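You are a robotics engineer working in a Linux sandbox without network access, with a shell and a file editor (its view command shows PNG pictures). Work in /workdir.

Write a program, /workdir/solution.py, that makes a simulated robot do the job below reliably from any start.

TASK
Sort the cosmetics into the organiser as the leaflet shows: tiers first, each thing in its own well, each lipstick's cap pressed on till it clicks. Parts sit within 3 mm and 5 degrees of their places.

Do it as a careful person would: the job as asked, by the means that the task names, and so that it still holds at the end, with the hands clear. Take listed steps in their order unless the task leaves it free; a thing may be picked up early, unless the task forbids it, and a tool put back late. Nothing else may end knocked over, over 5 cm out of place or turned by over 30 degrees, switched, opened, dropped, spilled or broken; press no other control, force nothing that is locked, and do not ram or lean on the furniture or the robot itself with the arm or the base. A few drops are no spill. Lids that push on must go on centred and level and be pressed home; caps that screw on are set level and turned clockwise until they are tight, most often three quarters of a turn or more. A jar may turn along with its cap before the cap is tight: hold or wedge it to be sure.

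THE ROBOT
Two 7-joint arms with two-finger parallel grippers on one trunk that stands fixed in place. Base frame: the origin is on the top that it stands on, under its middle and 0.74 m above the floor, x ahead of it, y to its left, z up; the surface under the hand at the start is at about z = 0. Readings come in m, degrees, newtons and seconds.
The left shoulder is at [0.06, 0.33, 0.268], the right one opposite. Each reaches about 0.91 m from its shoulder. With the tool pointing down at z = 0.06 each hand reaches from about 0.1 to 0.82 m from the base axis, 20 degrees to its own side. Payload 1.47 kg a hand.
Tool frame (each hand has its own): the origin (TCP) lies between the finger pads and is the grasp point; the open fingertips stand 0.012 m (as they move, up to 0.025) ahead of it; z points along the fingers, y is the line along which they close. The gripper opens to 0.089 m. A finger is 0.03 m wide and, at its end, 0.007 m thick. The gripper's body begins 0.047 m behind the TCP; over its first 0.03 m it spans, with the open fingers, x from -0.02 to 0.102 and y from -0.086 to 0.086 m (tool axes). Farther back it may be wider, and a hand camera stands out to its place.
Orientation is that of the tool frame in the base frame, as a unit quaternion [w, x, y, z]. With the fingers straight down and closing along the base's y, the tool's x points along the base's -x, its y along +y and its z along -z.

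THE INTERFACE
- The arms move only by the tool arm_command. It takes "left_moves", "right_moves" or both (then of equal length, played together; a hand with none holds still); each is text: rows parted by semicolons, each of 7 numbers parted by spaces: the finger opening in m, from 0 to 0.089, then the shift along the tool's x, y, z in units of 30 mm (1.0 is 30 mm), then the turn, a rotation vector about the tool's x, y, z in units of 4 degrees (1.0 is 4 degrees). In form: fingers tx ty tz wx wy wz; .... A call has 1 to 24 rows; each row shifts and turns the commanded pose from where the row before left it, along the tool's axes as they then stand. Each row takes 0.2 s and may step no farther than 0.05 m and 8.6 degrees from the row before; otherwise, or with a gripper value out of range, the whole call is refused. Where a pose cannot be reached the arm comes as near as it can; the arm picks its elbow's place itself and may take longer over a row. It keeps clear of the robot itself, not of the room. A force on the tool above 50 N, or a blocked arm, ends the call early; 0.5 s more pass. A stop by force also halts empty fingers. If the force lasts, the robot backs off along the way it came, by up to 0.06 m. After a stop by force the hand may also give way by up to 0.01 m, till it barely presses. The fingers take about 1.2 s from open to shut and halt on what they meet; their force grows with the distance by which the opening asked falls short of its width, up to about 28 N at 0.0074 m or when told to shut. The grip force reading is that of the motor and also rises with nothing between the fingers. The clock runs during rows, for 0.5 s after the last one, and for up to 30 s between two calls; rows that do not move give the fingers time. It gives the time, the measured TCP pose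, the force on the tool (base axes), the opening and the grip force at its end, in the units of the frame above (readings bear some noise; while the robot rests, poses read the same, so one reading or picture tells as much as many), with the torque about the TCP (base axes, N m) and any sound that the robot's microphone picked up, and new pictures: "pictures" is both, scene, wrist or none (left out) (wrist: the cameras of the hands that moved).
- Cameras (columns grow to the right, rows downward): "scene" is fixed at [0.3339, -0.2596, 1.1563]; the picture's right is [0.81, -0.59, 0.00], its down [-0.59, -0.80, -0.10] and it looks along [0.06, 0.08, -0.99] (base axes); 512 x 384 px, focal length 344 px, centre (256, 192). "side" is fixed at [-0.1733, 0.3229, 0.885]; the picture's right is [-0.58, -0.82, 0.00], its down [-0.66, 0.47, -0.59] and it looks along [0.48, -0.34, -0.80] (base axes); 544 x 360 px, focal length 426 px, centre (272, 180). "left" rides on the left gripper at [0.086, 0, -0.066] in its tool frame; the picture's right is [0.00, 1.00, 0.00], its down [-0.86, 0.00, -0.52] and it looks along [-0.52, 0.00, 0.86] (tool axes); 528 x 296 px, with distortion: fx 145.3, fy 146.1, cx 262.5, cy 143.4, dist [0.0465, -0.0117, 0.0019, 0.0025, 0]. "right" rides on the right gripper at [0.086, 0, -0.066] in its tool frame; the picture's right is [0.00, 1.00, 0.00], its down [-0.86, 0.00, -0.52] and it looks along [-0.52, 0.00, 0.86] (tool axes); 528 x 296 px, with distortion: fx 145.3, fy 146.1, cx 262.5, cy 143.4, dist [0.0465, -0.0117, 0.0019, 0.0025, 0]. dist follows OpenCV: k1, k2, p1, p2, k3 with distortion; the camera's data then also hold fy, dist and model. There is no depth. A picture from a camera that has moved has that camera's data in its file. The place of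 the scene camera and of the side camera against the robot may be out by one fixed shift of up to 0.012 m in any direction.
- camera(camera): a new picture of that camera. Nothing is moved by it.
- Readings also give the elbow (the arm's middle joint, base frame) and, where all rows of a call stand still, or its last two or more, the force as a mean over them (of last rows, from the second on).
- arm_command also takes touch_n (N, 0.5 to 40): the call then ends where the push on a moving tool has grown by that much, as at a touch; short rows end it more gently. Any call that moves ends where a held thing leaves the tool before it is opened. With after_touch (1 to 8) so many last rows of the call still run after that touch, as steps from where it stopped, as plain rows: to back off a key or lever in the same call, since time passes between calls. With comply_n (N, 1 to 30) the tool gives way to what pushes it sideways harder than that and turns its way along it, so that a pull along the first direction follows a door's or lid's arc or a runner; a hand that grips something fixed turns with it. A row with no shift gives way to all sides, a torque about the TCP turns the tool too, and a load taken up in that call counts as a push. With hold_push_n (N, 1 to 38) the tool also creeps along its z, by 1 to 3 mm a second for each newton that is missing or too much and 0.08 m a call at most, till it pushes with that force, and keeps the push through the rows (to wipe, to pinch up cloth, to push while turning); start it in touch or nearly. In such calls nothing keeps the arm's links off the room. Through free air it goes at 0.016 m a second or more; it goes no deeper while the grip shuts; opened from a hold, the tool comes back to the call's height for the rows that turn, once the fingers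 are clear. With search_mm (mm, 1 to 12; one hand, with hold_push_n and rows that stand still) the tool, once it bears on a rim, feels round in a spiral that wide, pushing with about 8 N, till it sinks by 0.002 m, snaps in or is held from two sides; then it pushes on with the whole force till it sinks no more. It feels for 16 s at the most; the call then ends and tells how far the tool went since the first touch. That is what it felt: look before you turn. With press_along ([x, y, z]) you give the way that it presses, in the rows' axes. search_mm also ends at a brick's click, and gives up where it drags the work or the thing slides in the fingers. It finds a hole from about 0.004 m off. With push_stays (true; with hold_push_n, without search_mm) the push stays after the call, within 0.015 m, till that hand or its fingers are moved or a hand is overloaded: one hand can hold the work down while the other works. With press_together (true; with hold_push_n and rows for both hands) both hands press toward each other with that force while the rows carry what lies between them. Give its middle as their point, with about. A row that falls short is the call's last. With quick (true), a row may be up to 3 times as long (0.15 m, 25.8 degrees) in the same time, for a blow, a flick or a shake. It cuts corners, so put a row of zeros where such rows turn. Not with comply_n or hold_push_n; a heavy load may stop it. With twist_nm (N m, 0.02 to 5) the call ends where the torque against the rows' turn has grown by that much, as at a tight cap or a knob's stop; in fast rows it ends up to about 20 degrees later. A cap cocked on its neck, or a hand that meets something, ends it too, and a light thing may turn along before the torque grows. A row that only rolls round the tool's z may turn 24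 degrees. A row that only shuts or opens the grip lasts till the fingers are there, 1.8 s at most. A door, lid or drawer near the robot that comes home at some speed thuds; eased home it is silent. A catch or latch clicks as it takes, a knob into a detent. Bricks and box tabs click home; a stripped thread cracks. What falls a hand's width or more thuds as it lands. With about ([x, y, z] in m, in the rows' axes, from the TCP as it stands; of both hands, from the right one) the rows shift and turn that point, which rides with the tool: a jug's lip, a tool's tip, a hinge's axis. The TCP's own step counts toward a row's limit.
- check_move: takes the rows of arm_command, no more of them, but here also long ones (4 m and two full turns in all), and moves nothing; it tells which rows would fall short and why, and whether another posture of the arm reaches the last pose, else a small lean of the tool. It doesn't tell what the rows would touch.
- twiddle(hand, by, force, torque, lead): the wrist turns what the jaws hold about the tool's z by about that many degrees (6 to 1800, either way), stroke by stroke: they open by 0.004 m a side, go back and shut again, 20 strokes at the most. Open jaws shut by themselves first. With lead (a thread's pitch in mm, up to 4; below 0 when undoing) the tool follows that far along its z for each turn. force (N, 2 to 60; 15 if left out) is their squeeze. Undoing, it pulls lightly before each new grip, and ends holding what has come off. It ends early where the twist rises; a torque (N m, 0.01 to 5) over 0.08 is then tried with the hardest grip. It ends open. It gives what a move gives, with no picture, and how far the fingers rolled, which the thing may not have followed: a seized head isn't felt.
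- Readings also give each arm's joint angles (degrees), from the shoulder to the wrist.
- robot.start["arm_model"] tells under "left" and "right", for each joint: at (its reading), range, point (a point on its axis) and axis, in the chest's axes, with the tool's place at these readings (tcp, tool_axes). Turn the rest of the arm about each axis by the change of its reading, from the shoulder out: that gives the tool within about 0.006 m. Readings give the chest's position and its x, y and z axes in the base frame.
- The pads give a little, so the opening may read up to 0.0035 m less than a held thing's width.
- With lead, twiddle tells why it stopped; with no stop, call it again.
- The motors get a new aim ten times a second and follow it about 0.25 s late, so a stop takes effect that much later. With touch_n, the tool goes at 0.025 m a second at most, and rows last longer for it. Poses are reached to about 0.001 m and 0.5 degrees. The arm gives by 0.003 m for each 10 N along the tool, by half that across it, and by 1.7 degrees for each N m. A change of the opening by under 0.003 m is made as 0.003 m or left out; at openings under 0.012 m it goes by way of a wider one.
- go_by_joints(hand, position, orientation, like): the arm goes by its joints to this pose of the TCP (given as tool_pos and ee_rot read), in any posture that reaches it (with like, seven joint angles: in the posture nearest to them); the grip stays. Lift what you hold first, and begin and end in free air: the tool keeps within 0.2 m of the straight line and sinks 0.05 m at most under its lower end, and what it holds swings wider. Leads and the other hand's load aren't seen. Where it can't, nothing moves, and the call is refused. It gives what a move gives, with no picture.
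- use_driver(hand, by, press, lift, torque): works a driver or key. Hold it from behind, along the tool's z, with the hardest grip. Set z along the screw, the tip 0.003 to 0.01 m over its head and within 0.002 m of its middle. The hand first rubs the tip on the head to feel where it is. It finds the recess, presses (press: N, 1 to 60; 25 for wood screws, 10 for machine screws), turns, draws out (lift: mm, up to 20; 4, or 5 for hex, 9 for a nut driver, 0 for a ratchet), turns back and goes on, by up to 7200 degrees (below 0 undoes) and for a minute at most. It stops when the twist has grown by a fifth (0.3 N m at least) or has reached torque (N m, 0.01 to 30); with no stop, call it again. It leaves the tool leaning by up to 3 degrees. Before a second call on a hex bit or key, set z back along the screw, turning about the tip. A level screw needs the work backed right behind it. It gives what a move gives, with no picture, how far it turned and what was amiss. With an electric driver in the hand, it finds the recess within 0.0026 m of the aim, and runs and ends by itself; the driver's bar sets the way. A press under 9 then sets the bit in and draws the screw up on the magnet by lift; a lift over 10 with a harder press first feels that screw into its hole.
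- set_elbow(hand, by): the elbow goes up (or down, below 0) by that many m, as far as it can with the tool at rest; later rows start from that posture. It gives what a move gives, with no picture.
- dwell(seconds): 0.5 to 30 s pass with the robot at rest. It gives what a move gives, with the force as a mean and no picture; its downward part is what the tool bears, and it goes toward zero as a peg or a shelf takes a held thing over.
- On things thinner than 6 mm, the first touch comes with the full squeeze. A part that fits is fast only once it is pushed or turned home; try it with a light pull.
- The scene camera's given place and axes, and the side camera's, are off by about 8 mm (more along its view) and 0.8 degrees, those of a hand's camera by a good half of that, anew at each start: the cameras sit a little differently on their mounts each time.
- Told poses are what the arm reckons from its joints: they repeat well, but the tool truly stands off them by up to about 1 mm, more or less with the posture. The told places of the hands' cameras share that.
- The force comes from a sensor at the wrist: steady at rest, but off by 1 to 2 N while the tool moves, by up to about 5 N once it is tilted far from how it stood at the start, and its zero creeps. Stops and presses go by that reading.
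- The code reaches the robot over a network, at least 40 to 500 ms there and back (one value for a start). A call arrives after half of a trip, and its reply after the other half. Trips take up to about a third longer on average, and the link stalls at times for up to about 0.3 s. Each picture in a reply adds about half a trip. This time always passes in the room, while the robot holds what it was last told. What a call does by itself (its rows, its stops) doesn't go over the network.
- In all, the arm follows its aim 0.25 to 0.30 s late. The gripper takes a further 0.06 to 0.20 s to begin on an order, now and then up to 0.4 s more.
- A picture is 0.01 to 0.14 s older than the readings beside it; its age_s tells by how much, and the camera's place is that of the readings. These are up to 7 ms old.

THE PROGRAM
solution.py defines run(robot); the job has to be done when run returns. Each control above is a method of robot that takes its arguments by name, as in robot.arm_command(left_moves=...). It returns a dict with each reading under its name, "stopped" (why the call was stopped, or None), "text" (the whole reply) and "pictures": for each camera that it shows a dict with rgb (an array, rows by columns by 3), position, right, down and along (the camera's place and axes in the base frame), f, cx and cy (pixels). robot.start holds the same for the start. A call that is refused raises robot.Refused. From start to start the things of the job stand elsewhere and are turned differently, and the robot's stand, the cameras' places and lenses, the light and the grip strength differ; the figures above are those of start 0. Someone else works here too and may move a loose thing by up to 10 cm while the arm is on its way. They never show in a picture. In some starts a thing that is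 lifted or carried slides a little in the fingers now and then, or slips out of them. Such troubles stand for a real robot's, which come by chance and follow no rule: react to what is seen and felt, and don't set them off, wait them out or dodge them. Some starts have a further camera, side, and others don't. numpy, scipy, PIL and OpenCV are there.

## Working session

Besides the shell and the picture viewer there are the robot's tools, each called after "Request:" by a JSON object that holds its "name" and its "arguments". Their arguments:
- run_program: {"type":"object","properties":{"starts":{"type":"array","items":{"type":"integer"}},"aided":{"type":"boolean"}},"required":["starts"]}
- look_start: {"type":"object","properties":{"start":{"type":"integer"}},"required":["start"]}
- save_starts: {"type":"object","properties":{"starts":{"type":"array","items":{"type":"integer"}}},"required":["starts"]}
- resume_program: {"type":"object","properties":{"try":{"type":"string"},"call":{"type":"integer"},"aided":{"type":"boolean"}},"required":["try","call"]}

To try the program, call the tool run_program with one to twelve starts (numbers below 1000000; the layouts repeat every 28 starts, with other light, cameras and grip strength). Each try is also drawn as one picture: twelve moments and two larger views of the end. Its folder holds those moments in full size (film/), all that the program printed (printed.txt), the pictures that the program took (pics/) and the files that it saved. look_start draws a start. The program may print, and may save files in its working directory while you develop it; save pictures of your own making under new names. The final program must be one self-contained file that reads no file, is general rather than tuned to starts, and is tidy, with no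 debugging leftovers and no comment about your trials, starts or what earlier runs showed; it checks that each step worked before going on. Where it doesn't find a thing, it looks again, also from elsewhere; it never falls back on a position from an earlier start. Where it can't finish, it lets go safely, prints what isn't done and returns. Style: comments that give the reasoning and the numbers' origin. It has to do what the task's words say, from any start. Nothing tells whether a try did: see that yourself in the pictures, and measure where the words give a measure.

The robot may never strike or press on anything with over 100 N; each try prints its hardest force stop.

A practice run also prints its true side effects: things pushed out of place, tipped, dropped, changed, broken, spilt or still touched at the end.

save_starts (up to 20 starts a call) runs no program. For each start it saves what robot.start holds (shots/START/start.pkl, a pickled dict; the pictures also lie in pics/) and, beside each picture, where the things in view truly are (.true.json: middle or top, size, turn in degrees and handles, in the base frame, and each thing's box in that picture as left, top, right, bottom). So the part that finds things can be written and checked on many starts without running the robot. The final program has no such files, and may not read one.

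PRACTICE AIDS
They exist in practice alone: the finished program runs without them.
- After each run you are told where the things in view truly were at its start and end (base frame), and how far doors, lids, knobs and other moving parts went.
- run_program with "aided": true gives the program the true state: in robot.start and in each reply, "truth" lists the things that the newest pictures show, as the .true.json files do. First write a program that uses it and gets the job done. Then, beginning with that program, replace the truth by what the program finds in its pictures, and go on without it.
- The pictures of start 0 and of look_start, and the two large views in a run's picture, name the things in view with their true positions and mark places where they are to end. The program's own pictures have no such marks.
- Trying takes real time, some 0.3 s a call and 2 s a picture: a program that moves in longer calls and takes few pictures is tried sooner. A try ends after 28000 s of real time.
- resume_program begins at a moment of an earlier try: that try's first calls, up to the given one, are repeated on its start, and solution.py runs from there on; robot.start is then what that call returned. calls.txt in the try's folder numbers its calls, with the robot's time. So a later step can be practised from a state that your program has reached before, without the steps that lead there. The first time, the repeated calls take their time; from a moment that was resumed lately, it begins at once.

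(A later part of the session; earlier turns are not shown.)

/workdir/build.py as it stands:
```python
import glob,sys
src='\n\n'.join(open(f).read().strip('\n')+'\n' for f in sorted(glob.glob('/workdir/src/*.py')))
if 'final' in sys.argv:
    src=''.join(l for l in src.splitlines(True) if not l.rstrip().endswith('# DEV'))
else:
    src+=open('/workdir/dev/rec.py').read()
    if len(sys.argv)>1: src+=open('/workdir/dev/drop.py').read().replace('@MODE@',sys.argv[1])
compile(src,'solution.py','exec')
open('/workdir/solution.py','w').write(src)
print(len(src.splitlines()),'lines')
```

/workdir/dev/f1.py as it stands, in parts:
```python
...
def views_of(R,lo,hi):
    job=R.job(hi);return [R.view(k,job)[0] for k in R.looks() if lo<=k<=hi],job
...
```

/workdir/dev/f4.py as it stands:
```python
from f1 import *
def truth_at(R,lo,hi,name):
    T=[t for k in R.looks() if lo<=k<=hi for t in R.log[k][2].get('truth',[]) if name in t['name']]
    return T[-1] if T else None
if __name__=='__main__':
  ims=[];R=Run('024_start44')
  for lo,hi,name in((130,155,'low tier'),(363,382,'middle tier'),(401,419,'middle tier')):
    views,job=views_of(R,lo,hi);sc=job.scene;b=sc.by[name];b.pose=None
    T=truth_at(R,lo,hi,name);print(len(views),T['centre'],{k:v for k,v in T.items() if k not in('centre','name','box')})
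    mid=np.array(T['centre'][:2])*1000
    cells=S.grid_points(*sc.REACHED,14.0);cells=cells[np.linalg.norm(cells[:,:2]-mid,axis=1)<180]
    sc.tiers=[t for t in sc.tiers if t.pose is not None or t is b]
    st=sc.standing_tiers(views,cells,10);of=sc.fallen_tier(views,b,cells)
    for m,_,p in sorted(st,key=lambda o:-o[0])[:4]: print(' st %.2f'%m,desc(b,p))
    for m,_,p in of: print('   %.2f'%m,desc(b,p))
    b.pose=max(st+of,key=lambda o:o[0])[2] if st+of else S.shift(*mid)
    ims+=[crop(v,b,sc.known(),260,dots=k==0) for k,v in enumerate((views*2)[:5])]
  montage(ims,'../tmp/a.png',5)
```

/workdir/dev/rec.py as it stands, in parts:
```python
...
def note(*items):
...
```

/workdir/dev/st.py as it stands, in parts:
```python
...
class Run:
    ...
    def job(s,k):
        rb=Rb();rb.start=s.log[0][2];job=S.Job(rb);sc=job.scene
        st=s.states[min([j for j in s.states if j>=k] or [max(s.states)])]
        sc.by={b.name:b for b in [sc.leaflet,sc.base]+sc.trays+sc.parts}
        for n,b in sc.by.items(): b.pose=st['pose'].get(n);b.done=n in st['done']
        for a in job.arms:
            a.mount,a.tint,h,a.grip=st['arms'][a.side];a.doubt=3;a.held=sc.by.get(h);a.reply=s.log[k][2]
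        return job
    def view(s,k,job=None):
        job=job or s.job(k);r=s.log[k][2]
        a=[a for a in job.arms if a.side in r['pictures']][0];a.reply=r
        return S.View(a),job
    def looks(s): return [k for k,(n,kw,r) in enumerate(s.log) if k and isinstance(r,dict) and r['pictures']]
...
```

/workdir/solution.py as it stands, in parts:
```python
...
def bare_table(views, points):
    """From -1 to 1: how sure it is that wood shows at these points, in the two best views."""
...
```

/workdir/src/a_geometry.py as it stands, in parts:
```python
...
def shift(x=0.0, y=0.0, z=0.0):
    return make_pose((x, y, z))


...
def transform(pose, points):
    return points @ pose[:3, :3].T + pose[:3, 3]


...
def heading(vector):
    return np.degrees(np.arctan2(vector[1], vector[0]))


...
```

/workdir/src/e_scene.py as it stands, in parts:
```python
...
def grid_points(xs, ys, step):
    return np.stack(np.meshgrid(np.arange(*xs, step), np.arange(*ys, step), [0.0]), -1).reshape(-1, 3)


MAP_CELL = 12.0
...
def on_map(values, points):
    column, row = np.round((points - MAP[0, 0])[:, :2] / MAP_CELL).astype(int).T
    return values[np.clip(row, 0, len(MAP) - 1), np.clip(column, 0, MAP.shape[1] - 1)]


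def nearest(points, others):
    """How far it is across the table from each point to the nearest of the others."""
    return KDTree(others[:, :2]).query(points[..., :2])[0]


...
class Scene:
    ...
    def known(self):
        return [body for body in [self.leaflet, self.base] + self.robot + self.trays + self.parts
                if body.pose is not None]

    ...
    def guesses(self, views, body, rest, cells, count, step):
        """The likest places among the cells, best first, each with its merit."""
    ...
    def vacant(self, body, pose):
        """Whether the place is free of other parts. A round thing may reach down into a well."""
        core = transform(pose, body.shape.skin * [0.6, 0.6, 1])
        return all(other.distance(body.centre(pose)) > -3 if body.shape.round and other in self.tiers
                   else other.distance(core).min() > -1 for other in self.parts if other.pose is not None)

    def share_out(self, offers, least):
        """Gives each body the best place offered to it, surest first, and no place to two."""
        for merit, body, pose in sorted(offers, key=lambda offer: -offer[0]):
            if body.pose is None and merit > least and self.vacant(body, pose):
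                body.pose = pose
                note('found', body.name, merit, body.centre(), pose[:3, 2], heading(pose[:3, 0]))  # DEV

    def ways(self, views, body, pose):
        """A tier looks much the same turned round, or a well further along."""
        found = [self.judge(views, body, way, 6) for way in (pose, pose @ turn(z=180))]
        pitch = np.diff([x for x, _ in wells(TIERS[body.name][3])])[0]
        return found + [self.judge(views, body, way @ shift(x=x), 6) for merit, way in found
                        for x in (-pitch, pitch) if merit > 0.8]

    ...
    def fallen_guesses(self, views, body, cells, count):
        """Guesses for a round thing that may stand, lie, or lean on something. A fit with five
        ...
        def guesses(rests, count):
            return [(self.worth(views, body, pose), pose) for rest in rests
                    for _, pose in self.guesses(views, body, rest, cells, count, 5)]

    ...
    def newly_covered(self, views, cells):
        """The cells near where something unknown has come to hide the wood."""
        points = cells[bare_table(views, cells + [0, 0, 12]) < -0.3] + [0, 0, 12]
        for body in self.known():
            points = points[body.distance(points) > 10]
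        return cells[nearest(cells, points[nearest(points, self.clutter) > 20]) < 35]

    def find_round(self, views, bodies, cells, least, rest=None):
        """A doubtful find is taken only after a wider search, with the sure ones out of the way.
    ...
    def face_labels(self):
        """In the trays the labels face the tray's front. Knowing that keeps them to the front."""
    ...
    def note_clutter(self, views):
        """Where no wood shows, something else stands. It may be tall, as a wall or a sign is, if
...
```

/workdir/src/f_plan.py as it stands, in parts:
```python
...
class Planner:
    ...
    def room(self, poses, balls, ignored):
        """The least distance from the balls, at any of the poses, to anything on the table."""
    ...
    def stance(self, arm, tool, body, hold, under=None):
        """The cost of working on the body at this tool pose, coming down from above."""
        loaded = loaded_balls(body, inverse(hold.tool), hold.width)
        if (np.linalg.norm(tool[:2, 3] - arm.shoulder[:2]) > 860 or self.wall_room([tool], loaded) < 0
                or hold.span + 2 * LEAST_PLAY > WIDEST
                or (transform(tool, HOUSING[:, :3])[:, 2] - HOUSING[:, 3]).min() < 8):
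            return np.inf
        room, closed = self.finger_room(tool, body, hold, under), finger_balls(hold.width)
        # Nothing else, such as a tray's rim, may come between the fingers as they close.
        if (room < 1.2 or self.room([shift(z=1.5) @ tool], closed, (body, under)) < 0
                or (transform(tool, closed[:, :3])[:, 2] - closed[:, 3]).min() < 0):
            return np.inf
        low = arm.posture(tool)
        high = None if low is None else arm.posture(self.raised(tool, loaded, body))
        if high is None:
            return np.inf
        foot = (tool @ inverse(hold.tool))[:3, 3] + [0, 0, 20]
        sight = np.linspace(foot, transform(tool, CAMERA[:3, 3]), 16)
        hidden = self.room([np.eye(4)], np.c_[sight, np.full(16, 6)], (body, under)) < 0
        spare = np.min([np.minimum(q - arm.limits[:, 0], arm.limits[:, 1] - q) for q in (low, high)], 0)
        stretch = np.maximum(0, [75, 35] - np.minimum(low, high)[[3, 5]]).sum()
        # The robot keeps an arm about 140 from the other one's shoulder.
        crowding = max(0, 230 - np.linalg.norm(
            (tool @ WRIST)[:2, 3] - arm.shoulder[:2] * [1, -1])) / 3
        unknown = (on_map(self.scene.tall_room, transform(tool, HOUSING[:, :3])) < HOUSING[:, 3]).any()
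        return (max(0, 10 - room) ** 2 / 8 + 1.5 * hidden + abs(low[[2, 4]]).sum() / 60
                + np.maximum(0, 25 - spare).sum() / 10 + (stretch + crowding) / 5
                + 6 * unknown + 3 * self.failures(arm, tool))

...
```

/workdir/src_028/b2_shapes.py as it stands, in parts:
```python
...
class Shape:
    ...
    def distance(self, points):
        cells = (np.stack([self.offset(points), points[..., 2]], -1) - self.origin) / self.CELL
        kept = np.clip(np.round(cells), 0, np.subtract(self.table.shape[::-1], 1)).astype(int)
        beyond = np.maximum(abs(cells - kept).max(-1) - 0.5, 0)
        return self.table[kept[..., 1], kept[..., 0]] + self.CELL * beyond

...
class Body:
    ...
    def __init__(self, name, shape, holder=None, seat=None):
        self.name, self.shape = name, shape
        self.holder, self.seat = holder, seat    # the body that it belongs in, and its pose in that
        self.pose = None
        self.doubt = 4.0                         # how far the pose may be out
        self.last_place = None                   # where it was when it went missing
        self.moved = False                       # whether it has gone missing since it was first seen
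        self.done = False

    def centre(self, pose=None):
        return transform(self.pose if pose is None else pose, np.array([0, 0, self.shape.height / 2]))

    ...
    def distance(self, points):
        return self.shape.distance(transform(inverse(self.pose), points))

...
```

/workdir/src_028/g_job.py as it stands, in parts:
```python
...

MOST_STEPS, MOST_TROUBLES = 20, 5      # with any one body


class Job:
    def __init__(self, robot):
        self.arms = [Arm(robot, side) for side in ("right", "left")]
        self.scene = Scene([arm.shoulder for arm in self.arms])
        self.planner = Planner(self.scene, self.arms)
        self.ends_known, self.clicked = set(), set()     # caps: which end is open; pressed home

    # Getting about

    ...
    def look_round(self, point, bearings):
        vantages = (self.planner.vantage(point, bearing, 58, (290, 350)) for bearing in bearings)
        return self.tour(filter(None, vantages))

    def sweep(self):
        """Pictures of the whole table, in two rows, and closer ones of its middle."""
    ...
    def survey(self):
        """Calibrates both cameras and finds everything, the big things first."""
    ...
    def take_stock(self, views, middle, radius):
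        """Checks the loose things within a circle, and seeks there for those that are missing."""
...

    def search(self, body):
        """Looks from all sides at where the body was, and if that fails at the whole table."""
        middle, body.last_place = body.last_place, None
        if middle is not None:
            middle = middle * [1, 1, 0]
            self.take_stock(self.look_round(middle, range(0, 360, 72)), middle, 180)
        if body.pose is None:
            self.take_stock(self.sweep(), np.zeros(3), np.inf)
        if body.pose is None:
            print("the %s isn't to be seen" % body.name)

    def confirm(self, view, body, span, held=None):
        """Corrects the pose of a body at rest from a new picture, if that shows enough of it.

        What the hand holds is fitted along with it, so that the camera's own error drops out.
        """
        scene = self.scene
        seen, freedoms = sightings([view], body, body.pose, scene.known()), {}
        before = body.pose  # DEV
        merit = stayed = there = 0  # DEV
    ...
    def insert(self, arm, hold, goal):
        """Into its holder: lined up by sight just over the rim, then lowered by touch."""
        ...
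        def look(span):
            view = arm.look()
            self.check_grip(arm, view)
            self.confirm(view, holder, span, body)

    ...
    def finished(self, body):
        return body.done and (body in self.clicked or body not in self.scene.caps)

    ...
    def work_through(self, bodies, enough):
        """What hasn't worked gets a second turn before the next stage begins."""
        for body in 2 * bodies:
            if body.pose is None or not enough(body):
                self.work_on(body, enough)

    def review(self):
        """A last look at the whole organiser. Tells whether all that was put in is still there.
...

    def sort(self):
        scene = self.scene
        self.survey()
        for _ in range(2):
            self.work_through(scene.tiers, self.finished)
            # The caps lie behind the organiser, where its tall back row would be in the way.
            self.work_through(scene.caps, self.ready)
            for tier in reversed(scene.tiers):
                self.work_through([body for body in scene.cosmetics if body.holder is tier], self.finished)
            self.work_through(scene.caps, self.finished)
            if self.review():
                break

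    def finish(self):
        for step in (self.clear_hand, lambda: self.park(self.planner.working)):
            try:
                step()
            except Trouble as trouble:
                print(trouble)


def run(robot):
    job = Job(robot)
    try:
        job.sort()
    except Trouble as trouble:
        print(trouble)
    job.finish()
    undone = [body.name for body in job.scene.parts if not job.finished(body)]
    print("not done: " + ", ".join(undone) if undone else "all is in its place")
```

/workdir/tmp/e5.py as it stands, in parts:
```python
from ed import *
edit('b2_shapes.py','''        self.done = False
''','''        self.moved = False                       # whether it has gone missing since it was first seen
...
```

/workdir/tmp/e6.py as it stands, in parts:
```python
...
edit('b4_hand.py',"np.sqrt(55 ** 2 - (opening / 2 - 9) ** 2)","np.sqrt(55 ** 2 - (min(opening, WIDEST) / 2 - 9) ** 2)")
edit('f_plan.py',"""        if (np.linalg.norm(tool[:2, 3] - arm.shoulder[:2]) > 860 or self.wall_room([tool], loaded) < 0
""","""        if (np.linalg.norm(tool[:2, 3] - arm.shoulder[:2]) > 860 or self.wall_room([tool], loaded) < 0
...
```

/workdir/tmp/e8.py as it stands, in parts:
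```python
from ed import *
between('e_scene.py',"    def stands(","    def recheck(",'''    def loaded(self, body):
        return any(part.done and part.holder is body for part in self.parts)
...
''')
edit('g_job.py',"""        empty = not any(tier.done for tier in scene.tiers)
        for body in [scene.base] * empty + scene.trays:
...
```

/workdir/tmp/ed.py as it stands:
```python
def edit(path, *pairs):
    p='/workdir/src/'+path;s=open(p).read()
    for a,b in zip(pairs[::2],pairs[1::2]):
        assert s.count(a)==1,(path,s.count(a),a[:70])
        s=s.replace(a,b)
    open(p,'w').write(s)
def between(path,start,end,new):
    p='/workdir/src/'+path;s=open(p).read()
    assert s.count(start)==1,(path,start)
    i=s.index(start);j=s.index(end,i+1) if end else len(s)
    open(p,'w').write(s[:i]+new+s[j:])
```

```bash
cd /workdir; cat dev/g9.py; cat dev/sv2.py; ls; ls runs 2>/dev/null | tail -30
```

```text
from f4 import *
import re
S.note=lambda *a:None
for run,name,a,z,mid,rad in [('028_start57','kabuki',679,778,0,1e9),('028_start58','foundation',1640,1742,0,1e9),('028_start61','kabuki',530,560,(378,-107),180),('027_start73','kabuki',589,620,(389,-160),180),('028_start58','pink cap',460,560,0,1e9),('028_start58','foundation',1491,1519,(488,143),180)]:
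    R=Run(run);views,job=views_of(R,a,z);sc=job.scene;b=sc.by[name];b.pose=None;b.moved=True
    j0=R.job(110);sc.first_views=[R.view(k,job)[0] for k in R.looks()[:20]];j0.scene.note_clutter(sc.first_views);sc.clutter,sc.patch_room=j0.scene.clutter,j0.scene.patch_room
    cells=S.grid_points(*sc.REACHED,5.0);cells=cells[np.linalg.norm(cells[:,:2]-mid,axis=1)<rad];O=[];so=sc.share_out
    def spy(of,least):
        O.append(['%.2f %s'%(m,b.centre(p).round(0)) for m,_,p in sorted(of,key=lambda o:-o[0])[:1]]);so(of,least)
    sc.share_out=spy;t=time.time();sc.find_round(views,[b],cells,0.85)
    print(run,name,len(views),len(sc.newly_covered(views,cells)),O,b.pose is not None and (b.centre().round(0),b.pose[:3,2].round(2)),'%.0fs'%(time.time()-t),flush=True)
# offline survey on a logged run, keeping the clutter maps
from st import *
import time
for run in sys.argv[1:]:
    log=load_log(run);rb=Rb();rb.start=log[0][2];job=S.Job(rb);sc=job.scene
    first=min(int(l.split()[0]) for l in open(ROOT+'runs/%s/notes.txt'%run) if ' mount ' in l)
    V=[]
    for k,(n,kw,r) in enumerate(log[:first+1]):
        if k and isinstance(r,dict) and ({'left','right'}&set(r['pictures'])):
            a=[a for a in job.arms if a.side in r['pictures']][0];a.reply=r;V.append(S.View(a))
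    job.sweep=lambda:list(V);job.park=lambda a:None
    S.note=lambda *a:None
    t=time.time();job.survey()
    pickle.dump(dict(pose={b.name:b.pose for b in sc.known()},arms={a.side:(a.mount,a.tint) for a in job.arms}),open('../tmp/sv_%s.pkl'%run,'wb'))
    pickle.dump((sc.clutter,sc.patch_room,sc.tall_room,sc.wall),open('../tmp/cl_%s.pkl'%run,'wb'))
    print(run,len(V),'t%.0f'%(time.time()-t),'missing',[b.name for b in sc.parts if b.pose is None],'wall',sc.wall,flush=True)
build.py
dev
pics
runs
shots
solution.py
src
src_017
src_021
src_023
src_025
src_026
src_028
start0
tmp
tools_m.py
023_start38
023_start40
023_start41
023_start64
023_start67
024_start40
024_start43
024_start44
024_start45
025_start46
025_start47
025_start48
025_start50
026_start52
026_start53
026_start54
026_start55
026_start71
026_start72
026_start73
027_start47
027_start50
027_start54
027_start73
028_start50
028_start57
028_start58
028_start59
028_start60
028_start61
```

```bash
cd /workdir/tmp; cat > e1.py <<'EOF'
from ed import *
edit('b2_shapes.py',
"""        self.moved = False                       # whether it has gone missing since it was first seen
""",
"""        self.moved = False                       # whether it has gone missing since it was first seen
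        self.hunches = []                        # (merit, point) of what looks somewhat like it
""")
between('e_scene.py','    def share_out(','    def ways(',
'''    def share_out(self, offers, least):
        """Gives each body the best place offered to it, surest first, and no place to two.
        An offer that falls short is kept as a hunch, for a closer look."""
        for merit, body, pose in sorted(offers, key=lambda offer: -offer[0]):
            if body.pose is None and merit > 0.4 * least and self.vacant(body, pose):
                if merit > least:
                    body.pose = pose
                    note('found', body.name, merit, body.centre(), pose[:3, 2], heading(pose[:3, 0]))  # DEV
                else:
                    body.hunches.append((merit, body.centre(pose)))

''')
between('g_job.py','    def search(','    def confirm(',
'''    def search_round(self, point, radius):
        middle = point * [1, 1, 0]
        self.take_stock(self.look_round(middle, range(0, 360, 72)), middle, radius)

    def search(self, body):
        """Looks from all sides at where the body was, then at the whole table, and last at the
        four places that looked most like it. It isn't sought again till something has been moved."""
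        if body in self.sought:
            return
        place, body.last_place, body.hunches, visited = body.last_place, None, [], []
        if place is not None:
            self.search_round(place, 180)
        if body.pose is None:
            self.take_stock(self.sweep(), np.zeros(3), np.inf)
        for merit, point in sorted(body.hunches, key=lambda hunch: -hunch[0]):
            if body.pose is None and len(visited) < 4 and all(
                    np.linalg.norm(point - other) > 60 for other in visited):
                note('HUNCH', body.name, merit, point)  # DEV
                visited.append(point)
                self.search_round(point, 60 + body.shape.half[0])
        if body.pose is None:
            print("the %s isn't to be seen" % body.name)
            self.sought.add(body)

''')
edit('g_job.py',
"""        self.ends_known, self.clicked = set(), set()     # caps: which end is open; pressed home
""",
"""        self.ends_known, self.clicked = set(), set()     # caps: which end is open; pressed home
        self.sought = set()                              # bodies that have been sought in vain
""")
between('g_job.py','    def sort(','    def finish(',
'''    def undone(self):
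        return [body for body in self.scene.parts if not self.finished(body)]

    def sort(self):
        """A round that leaves something undone is followed by another, if it has made headway."""
        scene = self.scene
        self.survey()
        rows = [[body for body in scene.cosmetics if body.holder is tier] for tier in reversed(scene.tiers)]
        for _ in range(MOST_ROUNDS):
            undone, self.sought = self.undone(), set()
            self.work_through(scene.tiers, self.finished)
            # The caps lie behind the organiser, where its tall back row would be in the way.
            self.work_through(scene.caps, self.ready)
            for row in rows:
                self.work_through(row, self.finished)
            # With the trays empty, what was hidden or hemmed in among the others is laid bare.
            self.sought = set()
            self.work_through(scene.cosmetics, self.finished)
            self.work_through(scene.caps, self.finished)
            if self.review() and self.undone() in ([], undone):
                break

''')
edit('g_job.py','MOST_STEPS, MOST_TROUBLES = 20, 5      # with any one body\n','MOST_STEPS, MOST_TROUBLES = 20, 5      # with any one body\nMOST_ROUNDS = 3\n',
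'''    undone = [body.name for body in job.scene.parts if not job.finished(body)]
''','''    undone = [body.name for body in job.undone()]
''',
'''four places that looked most like it. It isn't sought again till something has been moved."""''',
'''four places that looked most like it."""''')
edit('f_plan.py',"self.room([shift(z=1.5) @ tool], closed, (body, under)) < 0\n","self.room([shift(z=1.5) @ tool], closed, (body, under)) < -1.2\n")
EOF
python3 e1.py; cd ..; python3 build.py; cd dev; sed -i 's/print(run,name,len(views),len(sc.newly_covered(views,cells)),O,/print(run,name,len(views),[(round(m,2),p.round(0).tolist()) for m,p in sorted(b.hunches,key=lambda h:-h[0])][:40:3],O,/' g9.py; OMP_NUM_THREADS=1 timeout 550 python3 g9.py & OMP_NUM_THREADS=1 timeout 550 python3 sv2.py 026_start53 026_start55 026_start72 028_start59 028_start60; wait
```

```text
2431 lines
028_start57 kabuki 20 [(np.float64(0.74), [38.0, -4.0, 42.0]), (np.float64(0.67), [24.0, 4.0, 25.0]), (np.float64(0.65), [38.0, -0.0, 39.0]), (np.float64(0.61), [38.0, -2.0, 39.0]), (np.float64(0.55), [26.0, -7.0, 28.0]), (np.float64(0.52), [299.0, 575.0, 18.0]), (np.float64(0.43), [262.0, 578.0, 18.0]), (np.float64(0.4), [301.0, 577.0, 25.0]), (np.float64(0.35), [212.0, 397.0, 42.0])] [['0.74 [38. -4. 42.]'], ['0.69 [ 468. -219.   18.]'], ['0.74 [38. -4. 42.]']] False 63s
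026_start53 20 t97 missing [] wall 780.0
028_start58 foundation 19 [(np.float64(0.6), [297.0, 371.0, 16.0]), (np.float64(0.56), [39.0, 21.0, 47.0]), (np.float64(0.55), [55.0, 17.0, 43.0]), (np.float64(0.55), [60.0, 16.0, 43.0]), (np.float64(0.49), [89.0, -689.0, 16.0]), (np.float64(0.47), [298.0, 335.0, 17.0]), (np.float64(0.45), [61.0, -8.0, 43.0]), (np.float64(0.44), [73.0, -665.0, 16.0]), (np.float64(0.44), [93.0, -650.0, 30.0]), (np.float64(0.41), [152.0, -698.0, 16.0]), (np.float64(0.41), [91.0, -647.0, 16.0]), (np.float64(0.4), [52.0, -661.0, 16.0]), (np.float64(0.39), [154.0, -694.0, 24.0])] [['0.56 [39. 21. 47.]'], ['0.60 [297. 371.  16.]'], ['0.56 [39. 21. 47.]']] False 42s
028_start61 kabuki 7 [(np.float64(0.84), [391.0, -102.0, 98.0])] [['0.84 [ 391. -102.   98.]'], [], ['0.84 [ 391. -102.   98.]']] False 22s
026_start55 20 t68 missing [] wall 732.0
027_start73 kabuki 8 [(np.float64(1.03), [384.0, -190.0, 106.0]), (np.float64(0.92), [385.0, -190.0, 108.0])] [['1.03 [ 384. -190.  106.]'], [], ['1.03 [ 384. -190.  106.]']] (array([ 384., -190.,  106.]), array([0., 0., 1.])) 30s
028_start58 pink cap 18 [] [['0.25 [271. 523.  21.]'], ['0.12 [  91. -749.   10.]'], ['1.48 [526.  15.  25.]']] False 42s
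028_start58 foundation 5 [(np.float64(0.8), [501.0, 291.0, 47.0]), (np.float64(0.74), [496.0, 312.0, 39.0]), (np.float64(0.61), [490.0, 291.0, 30.0]), (np.float64(0.57), [499.0, 282.0, 43.0])] [['0.80 [501. 291.  47.]'], ['1.07 [358.  49.  16.]'], []] (array([358.,  49.,  16.]), array([-0.02,  1.  , -0.01])) 15s
026_start72 20 t86 missing [] wall 780.0
028_start59 20 t84 missing [] wall 780.0
028_start60 20 t89 missing [] wall 780.0
```

```bash
cd /workdir/tmp; cat > e2.py <<'EOF'
from ed import *
between('e_scene.py','    def vacant(','    def share_out(',
'''    def vacant(self, body, pose):
        """Whether the place is free. A round thing may reach down into a well, and the robot's
        shapes are on the large side, so only the body's middle is tested against those."""
        core = transform(pose, body.shape.skin * [0.6, 0.6, 1])
        roomy = self.robot + self.tiers * body.shape.round
        return all(other.distance(body.centre(pose)) > -3 if other in roomy
                   else other.distance(core).min() > -1
                   for other in self.parts + self.robot if other.pose is not None)

''')
EOF
python3 e2.py; cd ..; grep -n "hunches\|sought" src/*.py | head -20; python3 build.py; cd dev; cat > g11.py <<'EOF'
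from f4 import *
S.note=lambda *a:None
for run,name,a,z in [('028_start57','kabuki',679,778),('028_start58','foundation',1640,1742)]:
    R=Run(run);views,job=views_of(R,a,z);sc=job.scene;b=sc.by[name];b.pose=None;b.moved=True
    j0=R.job(110);sc.first_views=[R.view(k,job)[0] for k in R.looks()[:20]];j0.scene.note_clutter(sc.first_views);sc.clutter,sc.patch_room=j0.scene.clutter,j0.scene.patch_room
    cells=S.grid_points(*sc.REACHED,5.0);sc.find_round(views,[b],cells,0.85)
    vis=[]
    for m,p in sorted(b.hunches,key=lambda h:-h[0]):
        if all(np.linalg.norm(p-o)>60 for _,o in vis): vis.append((m,p))
    print(run,name,['%.2f %s'%(m,p.round(0)) for m,p in vis])
    nc=sc.newly_covered(views,cells)
    import cv2
    img=np.zeros((320,150),np.uint8);img[((nc[:,1]+870)/5).astype(int),(nc[:,0]/5).astype(int)]=1
    n,l,st,c=cv2.connectedComponentsWithStats(img);print([(int(x*5),int(y*5-870),int(s[4])) for (x,y),s in zip(c[1:],st[1:])])
EOF
OMP_NUM_THREADS=1 timeout 500 python3 g11.py
```

```text
src/b2_shapes.py:140:        self.hunches = []                        # (merit, point) of what looks somewhat like it
src/e_scene.py:221:                    body.hunches.append((merit, body.centre(pose)))
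src/g_job.py:16:        self.sought = set()                              # bodies that have been sought in vain
src/g_job.py:183:        if body in self.sought:
src/g_job.py:185:        place, body.last_place, body.hunches, visited = body.last_place, None, [], []
src/g_job.py:190:        for merit, point in sorted(body.hunches, key=lambda hunch: -hunch[0]):
src/g_job.py:198:            self.sought.add(body)
src/g_job.py:590:            undone, self.sought = self.undone(), set()
src/g_job.py:597:            self.sought = set()
2434 lines
028_start57 kabuki ['0.69 [ 468. -219.   18.]', '0.59 [52. -4. 42.]', '0.52 [299. 575.  18.]', '0.36 [260. 520.  42.]', '0.35 [212. 397.  42.]']
[(544, -107, 1050), (180, 295, 145), (262, 555, 186)]
028_start58 foundation ['0.60 [297. 371.  16.]', '0.56 [39. 21. 47.]', '0.49 [  89. -689.   16.]', '0.46 [ 153. -650.   29.]', '0.41 [ 132. -840.   16.]', '0.37 [ 196. -715.   16.]']
[(119, -752, 321), (65, -651, 110), (657, -605, 210), (439, -531, 244), (265, 355, 145)]
```

```bash
cd /workdir/tmp; cat > e3.py <<'EOF'
from ed import *
between('e_scene.py','    def newly_covered(','    def face_labels(',
'''    def newly_covered(self, views, cells):
        """The points over the cells at which something unknown has come to hide the wood."""
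        points = cells[bare_table(views, cells + [0, 0, 12]) < -0.3] + [0, 0, 12]
        for body in self.known():
            points = points[body.distance(points) > 10]
        return points[nearest(points, self.clutter) > 20]

    def find_round(self, views, bodies, cells, least, rest=None):
        """A doubtful find is taken only after a wider search, with the sure ones out of the way.

        That search skips other people's sheets, where a like colour would draw all the guesses.
        """
        searches = [(cells, 4, 0.25), (cells[on_map(self.patch_room, cells) > MAP_CELL], 14, 0)]
        if not rest:
            searches.insert(1, (cells[nearest(cells, self.newly_covered(views, cells)) < 35], 8, 0.1))
        for places, count, margin in searches:
            offers = []
            for body in bodies:
                if body.pose is None:
                    found = (self.guesses(views, body, rest(body.shape), places, count, 5) if rest
                             else self.fallen_guesses(views, body, places, count))
                    offers += [(merit, body, pose) for merit, pose in found]
            self.share_out(offers, least + margin)

''')
between('g_job.py','    def search(','    def confirm(',
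'''    def search(self, body):
        """Looks from all sides at where the body was, then at the whole table, and last closely
        at the places that looked most like it or that have changed since the first pictures."""
        if body in self.sought:
            return
        place, body.last_place, body.hunches, visited = body.last_place, None, [], []
        if place is not None:
            self.search_round(place, 180)
        if body.pose is None:
            views, cells = self.sweep(), grid_points(*self.scene.REACHED, 5.0)
            self.take_stock(views, np.zeros(3), np.inf)
            body.hunches += [(0.55, point) for point in self.scene.newly_covered(views, cells)]
        for merit, point in sorted(body.hunches, key=lambda hunch: -hunch[0]):
            if body.pose is None and len(visited) < 8 and all(
                    np.linalg.norm(point - other) > 80 for other in visited):
                note('HUNCH', body.name, merit, point)  # DEV
                visited.append(point)
                self.search_round(point, 100 + body.shape.half[0])
        if body.pose is None:
            print("the %s isn't to be seen" % body.name)
            self.sought.add(body)

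''')
EOF
python3 e3.py; cd ..; python3 build.py; cd dev; python3 - <<'EOF'
import numpy as np
from scipy.spatial import KDTree
print(KDTree(np.zeros((0,2))).query(np.zeros((3,2)))[0], KDTree(np.zeros((4,2))).query(np.zeros((0,2)))[0])
EOF
cd ..; python3 build.py all; grep -n "def white_balance\|def bare_table" solution.py
```

```text
2436 lines
[inf inf inf] []
2496 lines
524:def white_balance(views):
540:def bare_table(views, points):
```

Request:
{"name": "run_program", "arguments": {"starts": [57,58,61,47], "aided": true}}

```text
start 57: the program ran to its end; ended at 5532 s after 2861 calls; force stops 0; side effects: none; picture: runs/029_start57/film.png
truly, at the start (base frame, m): low tier middle [0.376, -0.259, 0.013], turned 0.0 degrees; lipstick middle [0.322, 0.375, 0.038], turned -104.0 degrees; lipstick middle [0.26, 0.39, 0.038], turned -104.0 degrees; lipstick middle [0.229, 0.266, 0.038], turned -104.0 degrees; glitter pot middle [0.244, 0.328, 0.022], turned -104.0 degrees; hair wax pot middle [0.213, 0.204, 0.023], turned -104.0 degrees; middle tier middle [0.381, -0.324, 0.02], turned 1.0 degrees; cologne bottle middle [0.291, 0.25, 0.039], turned -104.0 degrees; primer bottle middle [0.307, 0.312, 0.045], turned -104.0 degrees; foundation bottle middle [0.453, 0.345, 0.047], turned -85.0 degrees; cleansing milk bottle middle [0.465, 0.218, 0.046], turned -85.0 degrees; high tier middle [0.404, -0.426, 0.028], turned 164.0 degrees; hand cream tube middle [0.523, 0.288, 0.053], turned -85.0 degrees; aloe gel bottle middle [0.529, 0.224, 0.06], turned -85.0 degrees; mascara middle [0.459, 0.282, 0.052], turned -85.0 degrees; blusher brush middle [0.471, 0.154, 0.055], turned -85.0 degrees
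truly, at the end (base frame, m): low tier middle [0.277, -0.059, 0.023], turned -90.0 degrees; lipstick middle [0.277, -0.011, 0.054], turned -91.0 degrees; lipstick middle [0.277, -0.06, 0.054], turned -95.0 degrees; glitter pot middle [0.277, -0.108, 0.038], turned -90.0 degrees; hair wax pot middle [0.277, -0.157, 0.039], turned -90.0 degrees; middle tier middle [0.328, -0.06, 0.03], turned -90.0 degrees; cologne bottle middle [0.328, 0.039, 0.066], turned 113.0 degrees; primer bottle middle [0.328, -0.027, 0.072], turned -179.0 degrees; foundation bottle middle [0.437, 0.421, 0.024], turned 170.0 degrees; cleansing milk bottle middle [0.329, -0.158, 0.072], turned -81.0 degrees; high tier middle [0.379, -0.06, 0.038], turned -90.0 degrees; hand cream tube middle [0.379, 0.038, 0.093], turned 92.0 degrees; aloe gel bottle middle [0.379, -0.012, 0.1], turned -86.0 degrees; mascara middle [0.379, -0.061, 0.092], turned -90.0 degrees; blusher brush middle [0.379, -0.11, 0.095], turned -102.0 degrees; kabuki brush middle [0.379, -0.158, 0.086], turned -77.0 degrees
the high tier has slipped out of the fingers
the pink cap has slipped out of the fingers
the kabuki has slipped out of the fingers
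the tube has slipped out of the fingers
the fingers can't get at the tube
the blusher has slipped out of the fingers
the hand met something over the blusher
the aloe has slipped out of the fingers
the cologne has slipped out of the fingers
the primer has slipped out of the fingers
the milk has slipped out of the fingers
the foundation has slipped out of the fingers
one view is left out: the left arm didn't get there: None
one view is left out: the left arm didn't get there: None
one view is left out: the left arm didn't get there: it fell short
the foundation isn't to be seen
the purple lipstick has slipped out of the fingers
one view is left out: the left arm didn't get there: None
one view is left out: the left arm didn't get there: it fell short
one view is left out: the left arm didn't get there: it fell short
one view is left out: the left arm didn't get there: it fell short
one view is left out: the left arm didn't get there: None
one view is left out: the left arm didn't get there: None
one view is left out: the left arm didn't get there: it fell short
one view is left out: the left arm didn't get there: it fell short
the foundation isn't to be seen
the foundation isn't to be seen
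not done: foundation

start 58: the program ran to its end; ended at 4582 s after 2354 calls; force stops 0; side effects: none; picture: runs/029_start58/film.png
truly, at the start (base frame, m): low tier middle [0.367, -0.459, 0.013], turned -5.0 degrees; lipstick middle [0.22, 0.172, 0.038], turned -66.0 degrees; lipstick middle [0.162, 0.146, 0.038], turned -66.0 degrees; lipstick middle [0.215, 0.029, 0.038], turned -66.0 degrees; glitter pot middle [0.189, 0.087, 0.022], turned -66.0 degrees; hair wax pot middle [0.242, -0.029, 0.023], turned -66.0 degrees; middle tier middle [0.374, -0.577, 0.02], turned 13.0 degrees; cologne bottle middle [0.273, 0.056, 0.039], turned -66.0 degrees; primer bottle middle [0.247, 0.114, 0.045], turned -66.0 degrees; foundation bottle middle [0.489, 0.142, 0.047], turned -70.0 degrees; cleansing milk bottle middle [0.532, 0.022, 0.046], turned -70.0 degrees; high tier middle [0.286, -0.729, 0.028], turned -17.0 degrees; hand cream tube middle [0.571, 0.104, 0.053], turned -70.0 degrees; aloe gel bottle middle [0.593, 0.044, 0.06], turned -70.0 degrees; mascara middle [0.511, 0.082, 0.052], turned -70.0 degrees; blusher brush middle [0.554, -0.038, 0.055], turned -70.0 degrees
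truly, at the end (base frame, m): low tier middle [0.277, -0.26, 0.023], turned -90.0 degrees; lipstick middle [0.277, -0.161, 0.054], turned -90.0 degrees; lipstick middle [0.277, -0.211, 0.054], turned -90.0 degrees; lipstick middle [0.277, -0.259, 0.054], turned -83.0 degrees; glitter pot middle [0.277, -0.309, 0.038], turned -91.0 degrees; hair wax pot middle [0.278, -0.358, 0.039], turned -90.0 degrees; middle tier middle [0.328, -0.26, 0.03], turned -90.0 degrees; cologne bottle middle [0.328, -0.163, 0.066], turned -89.0 degrees; primer bottle middle [0.328, -0.228, 0.072], turned -87.0 degrees; foundation bottle middle [0.328, -0.293, 0.073], turned -90.0 degrees; cleansing milk bottle middle [0.328, -0.358, 0.072], turned -153.0 degrees; high tier middle [0.379, -0.26, 0.038], turned -90.0 degrees; hand cream tube middle [0.379, -0.162, 0.093], turned -90.0 degrees; aloe gel bottle middle [0.379, -0.212, 0.1], turned -92.0 degrees; mascara middle [0.379, -0.26, 0.092], turned -57.0 degrees; blusher brush middle [0.379, -0.31, 0.095], turned -90.0 degrees
the red cap has slipped out of the fingers
the right elbow stays where it is: it found no way there; nothing moved
one view is left out: the right arm didn't get there: None
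the right elbow stays where it is: it found no way there; nothing moved
the right elbow stays where it is: it found no way there; nothing moved
one view is left out: the right arm didn't get there: None
the right elbow stays where it is: it found no way there; nothing moved
the left elbow stays where it is: it found no way there; nothing moved
the red cap isn't to be seen
the purple cap isn't where it was
the pink cap has slipped out of the fingers
the hand met something over the pink cap
the right elbow stays where it is: it found no way there; nothing moved
the kabuki has slipped out of the fingers
one view is left out: the right arm didn't get there: None
the kabuki isn't to be seen
the mascara has slipped out of the fingers
the primer has slipped out of the fingers
the milk has slipped out of the fingers
something is in the way of the milk
the purple lipstick has slipped out of the fingers
the red cap isn't to be seen
the left elbow stays where it is: it found no way there; nothing moved
the pink cap has slipped out of the fingers
the purple cap has slipped out of the fingers
the red cap isn't to be seen
the left elbow stays where it is: it found no way there; nothing moved
the red cap isn't to be seen
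one view is left out: the left arm didn't get there: None
not done: red cap

start 61: the program ran to its end; ended at 4828 s after 2324 calls; force stops 0; side effects: org tier middle was dropped, not set down; org tier high was dropped, not set down; org clay was dropped, not set down; org aloe was dropped, not set down; org cleanser was dropped, not set down; picture: runs/029_start61/film.png
truly, at the start (base frame, m): low tier middle [0.37, -0.202, 0.013], turned 0.0 degrees; lipstick middle [0.352, 0.411, 0.038], turned -97.0 degrees; lipstick middle [0.289, 0.419, 0.038], turned -97.0 degrees; lipstick middle [0.272, 0.292, 0.038], turned -97.0 degrees; glitter pot middle [0.281, 0.356, 0.022], turned -97.0 degrees; hair wax pot middle [0.264, 0.229, 0.023], turned -97.0 degrees; middle tier middle [0.399, -0.275, 0.02], turned -5.0 degrees; cologne bottle middle [0.336, 0.284, 0.039], turned -97.0 degrees; primer bottle middle [0.344, 0.347, 0.045], turned -97.0 degrees; foundation bottle middle [0.489, 0.392, 0.047], turned -88.0 degrees; cleansing milk bottle middle [0.494, 0.264, 0.046], turned -88.0 degrees; high tier middle [0.47, -0.412, 0.028], turned 171.0 degrees; hand cream tube middle [0.555, 0.331, 0.053], turned -88.0 degrees; aloe gel bottle middle [0.557, 0.267, 0.06], turned -88.0 degrees; mascara middle [0.491, 0.328, 0.052], turned -88.0 degrees; blusher brush middle [0.496, 0.2, 0.055], turned -88.0 degrees
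truly, at the end (base frame, m): low tier middle [0.277, -0.01, 0.023], turned -90.0 degrees; lipstick middle [0.277, 0.088, 0.054], turned -91.0 degrees; lipstick middle [0.277, 0.039, 0.054], turned -91.0 degrees; lipstick middle [0.277, -0.01, 0.054], turned -91.0 degrees; glitter pot middle [0.277, -0.059, 0.038], turned -90.0 degrees; hair wax pot middle [0.276, -0.108, 0.039], turned 144.0 degrees; middle tier middle [0.329, -0.01, 0.03], turned -90.0 degrees; cologne bottle middle [0.329, 0.088, 0.066], turned -68.0 degrees; primer bottle middle [0.329, 0.023, 0.072], turned -11.0 degrees; foundation bottle middle [0.329, -0.043, 0.073], turned -90.0 degrees; cleansing milk bottle middle [0.328, -0.108, 0.072], turned -171.0 degrees; high tier middle [0.38, -0.01, 0.038], turned -90.0 degrees; hand cream tube middle [0.38, 0.088, 0.093], turned -92.0 degrees; aloe gel bottle middle [0.38, 0.04, 0.1], turned 8.0 degrees; mascara middle [0.38, -0.01, 0.092], turned -90.0 degrees; blusher brush middle [0.38, -0.058, 0.095], turned -89.0 degrees
the middle tier has slipped out of the fingers
the high tier has slipped out of the fingers
the red cap has slipped out of the fingers
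the pink cap has slipped out of the fingers
the kabuki has slipped out of the fingers
the aloe has slipped out of the fingers
the cologne has slipped out of the fingers
the primer has slipped out of the fingers
the hand met something over the primer
the hand met something over the primer
the left elbow stays where it is: it found no way there; nothing moved
the hand met something over the primer
the hand met something over the primer
the milk has slipped out of the fingers
the wax has slipped out of the fingers
the fingers didn't close on the wax
the fingers didn't close on the wax
all is in its place

start 47: the program ran to its end; ended at 2850 s after 1497 calls; force stops 0; side effects: none; picture: runs/029_start47/film.png
truly, at the start (base frame, m): low tier middle [0.36, -0.253, 0.013], turned -3.0 degrees; lipstick middle [0.304, 0.368, 0.038], turned -106.0 degrees; lipstick middle [0.242, 0.386, 0.038], turned -106.0 degrees; lipstick middle [0.207, 0.263, 0.038], turned -106.0 degrees; glitter pot middle [0.225, 0.324, 0.022], turned -106.0 degrees; hair wax pot middle [0.189, 0.201, 0.023], turned -106.0 degrees; middle tier middle [0.299, -0.333, 0.02], turned -4.0 degrees; cologne bottle middle [0.268, 0.245, 0.039], turned -106.0 degrees; primer bottle middle [0.286, 0.306, 0.045], turned -106.0 degrees; foundation bottle middle [0.454, 0.33, 0.047], turned -90.0 degrees; cleansing milk bottle middle [0.455, 0.202, 0.046], turned -90.0 degrees; high tier middle [0.297, -0.448, 0.028], turned -14.0 degrees; hand cream tube middle [0.518, 0.266, 0.053], turned -90.0 degrees; aloe gel bottle middle [0.519, 0.202, 0.06], turned -90.0 degrees; mascara middle [0.454, 0.266, 0.052], turned -90.0 degrees; blusher brush middle [0.455, 0.138,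 0.055], turned -90.0 degrees
truly, at the end (base frame, m): low tier middle [0.277, -0.06, 0.023], turned -90.0 degrees; lipstick middle [0.276, 0.038, 0.054], turned -90.0 degrees; lipstick middle [0.276, -0.01, 0.054], turned -89.0 degrees; lipstick middle [0.277, -0.059, 0.054], turned -90.0 degrees; glitter pot middle [0.276, -0.109, 0.038], turned 91.0 degrees; hair wax pot middle [0.277, -0.158, 0.039], turned -90.0 degrees; middle tier middle [0.328, -0.059, 0.03], turned -90.0 degrees; cologne bottle middle [0.329, 0.038, 0.066], turned 25.0 degrees; primer bottle middle [0.328, -0.027, 0.072], turned 173.0 degrees; foundation bottle middle [0.329, -0.092, 0.073], turned -90.0 degrees; cleansing milk bottle middle [0.329, -0.157, 0.072], turned -87.0 degrees; high tier middle [0.379, -0.059, 0.038], turned -90.0 degrees; hand cream tube middle [0.379, 0.039, 0.093], turned -83.0 degrees; aloe gel bottle middle [0.378, -0.01, 0.1], turned -91.0 degrees; mascara middle [0.378, -0.059, 0.092], turned -91.0 degrees; blusher brush middle [0.379, -0.109, 0.095], turned -89.0 degrees
the middle tier has slipped out of the fingers
the red cap has slipped out of the fingers
the pink cap has slipped out of the fingers
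the purple cap has slipped out of the fingers
the kabuki has slipped out of the fingers
the cologne has slipped out of the fingers
the primer has slipped out of the fingers
the milk has slipped out of the fingers
all is in its place
```

```bash
cd /workdir; grep -n "DROP\|HUNCH\|found foundation\|SHORT" runs/029_start57/notes.txt | cut -c1-170 | awk 'NR>9' | head -50; echo; grep -n "DROP\|HUNCH\|found red cap\|found kabuki" runs/029_start58/notes.txt | cut -c1-150| head -40; cat dev/at.py
```

```text
659:1201 DROP milk [328 -158 216] [328 -158 217]
679:1250 DROP foundation [453 345 216] [466 290 260]
741:1385 HUNCH foundation .82 [440 430 16.0]
755:1425 HUNCH foundation .70 [263 585 16.0]
764:1454 HUNCH foundation .66 [44.6 -.97 43.0]
775:1481 SHORT [165 24.5] [94.3 -32.5 .30 154 .30 58.7 -85.2] 
777:1482 SHORT [163 47.5] [94.3 -32.6 .30 154 .30 58.7 -85.1] 
780:1482 HUNCH foundation .55 [560 -195 12.0]
782:1483 SHORT [779 102] [93.6 -33.0 .20 154 .30 58.8 -84.3] it fell short
797:1521 HUNCH foundation .55 [560 -110 12.0]
809:1550 HUNCH foundation .55 [560 -25.0 12.0]
820:1579 HUNCH foundation .55 [180 295 12.0]
950:1824 DROP purple lipstick [277 -58.9 210] [277 -59.3 212]
1008:1964 HUNCH foundation .73 [265 588 16.0]
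1019:1996 HUNCH foundation .60 [58.3 1.67 43.0]
1028:2022 SHORT [181 9.8] [103 -37.7 -5.6 157 -4.0 61.0 -93.4] 
1030:2023 SHORT [199 143] [94.5 -41.9 2.20 159 1.70 62.9 -59.3] it fell short
1033:2023 HUNCH foundation .55 [560 -45.0 12.0]
1035:2024 SHORT [641 115] [94.5 -41.9 2.20 159 1.70 62.9 -59.3] it fell short
1037:2025 SHORT [554 133] [94.5 -41.9 2.20 159 1.70 62.9 -59.3] it fell short
1179:2347 HUNCH foundation .68 [302 532 16.0]
1189:2378 HUNCH foundation .66 [41.6 8.2 43.0]
1197:2403 SHORT [157 4.0] [107 -32.3 -11.7 153 -7.1 59.3 -79.5] 
1199:2404 SHORT [152 47.9] [107 -32.4 -11.6 153 -7.1 59.2 -79.4] 
1202:2404 HUNCH foundation .65 [247 651 16.0]
1204:2405 SHORT [629 121] [106 -32.9 -11.6 153 -7.2 59.4 -78.8] it fell short
1206:2406 SHORT [737 149] [106 -32.8 -11.6 153 -7.2 59.4 -78.8] it fell short
1214:2428 HUNCH foundation .55 [560 -65.0 12.0]
1224:2458 HUNCH foundation .55 [560 20.0 12.0]
1235:2485 HUNCH foundation .51 [725 -781 16.0]
1247:2513 HUNCH foundation .45 [737 -681 16.0]
1255:2532 HUNCH foundation .35 [582 -775 16.0]
1304:2658 HUNCH foundation .73 [442 436 16.0]
1314:2687 HUNCH foundation .69 [265 585 16.0]
1323:2716 HUNCH foundation .67 [42.0 7.5 40.8]
1343:2770 HUNCH foundation .54 [235 657 46.8]
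1356:2811 HUNCH foundation .36 [713 -776 43.0]

57:100 found kabuki 1.03 [300 -2.88 44.5] [.00 .00 1.00] .00
63:100 found red cap 1.31 [153 -190 10.5] [-1.00 -.02 .00] -179
163:274 DROP red cap [63.8 -76.7 139] [82.7 -54.5 167]
240:396 HUNCH red cap .55 [260 355 12.0]
280:480 DROP pink cap [456 -345 145] [496 -373 166]
378:688 DROP kabuki [380 -357 175] [380 -358 181]
446:803 HUNCH kabuki .84 [303 -548 17.6]
460:831 HUNCH kabuki .63 [58.2 12.8 41.5]
487:872 DROP mascara [379 -260 182] [378 -259 170]
611:1077 DROP primer [327 -227 216] [326 -228 215]
639:1141 DROP milk [415 -293 215] [371 -332 240]
819:1487 DROP purple lipstick [277 -260 209] [277 -260 200]
882:1640 HUNCH kabuki .83 [292 -545 17.6]
897:1677 found kabuki 1.26 [291 -544 17.6] [.25 .97 .06] 75.4
1047:2017 DROP purple cap [276 -260 196] [277 -260 145]
1153:2291 HUNCH red cap .55 [260 350 12.0]
from st import *
# at.py SIZE RUN:x,y,z:lo-hi[:n] crops round a point from the nearest views
size=int(sys.argv[1]);ims=[];RR={}
for arg in sys.argv[2:]:
    run,p,rng,*n=arg.split(':');R=RR.get(run) or RR.setdefault(run,Run(run));p=np.array(eval(p),float);lo,hi=map(int,rng.split('-'))
    vs=[(k,R.view(k)[0]) for k in R.looks() if lo<=k<=hi];vs=[(k,v) for k,v in vs if v.clear[v.cells(p[None])][0]]
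    for k,v in sorted(vs,key=lambda kv:np.linalg.norm(kv[1].eye-p))[:int(n[0]) if n else 3]:
        c=v.project(p[None]);u=c[0][0];r=max(20,95*145/c[1][0]);sc=size/2/r
        ims.append(label(cv2.warpAffine(bright(v),np.array([[sc,0,size/2-u[0]*sc],[0,sc,size/2-u[1]*sc]]),(size,size),flags=cv2.INTER_CUBIC),'%s %d'%(run[9:],k)))
montage(ims,'../tmp/a.png',1300//size)
```

```bash
cd /workdir/dev; python3 build.py 2>/dev/null; (cd ..; python3 build.py); OMP_NUM_THREADS=1 python3 at.py 260 029_start57:437,421,20:1250-1430:10 029_start58:291,-544,17:803-831:5
```

```text
2436 lines
```

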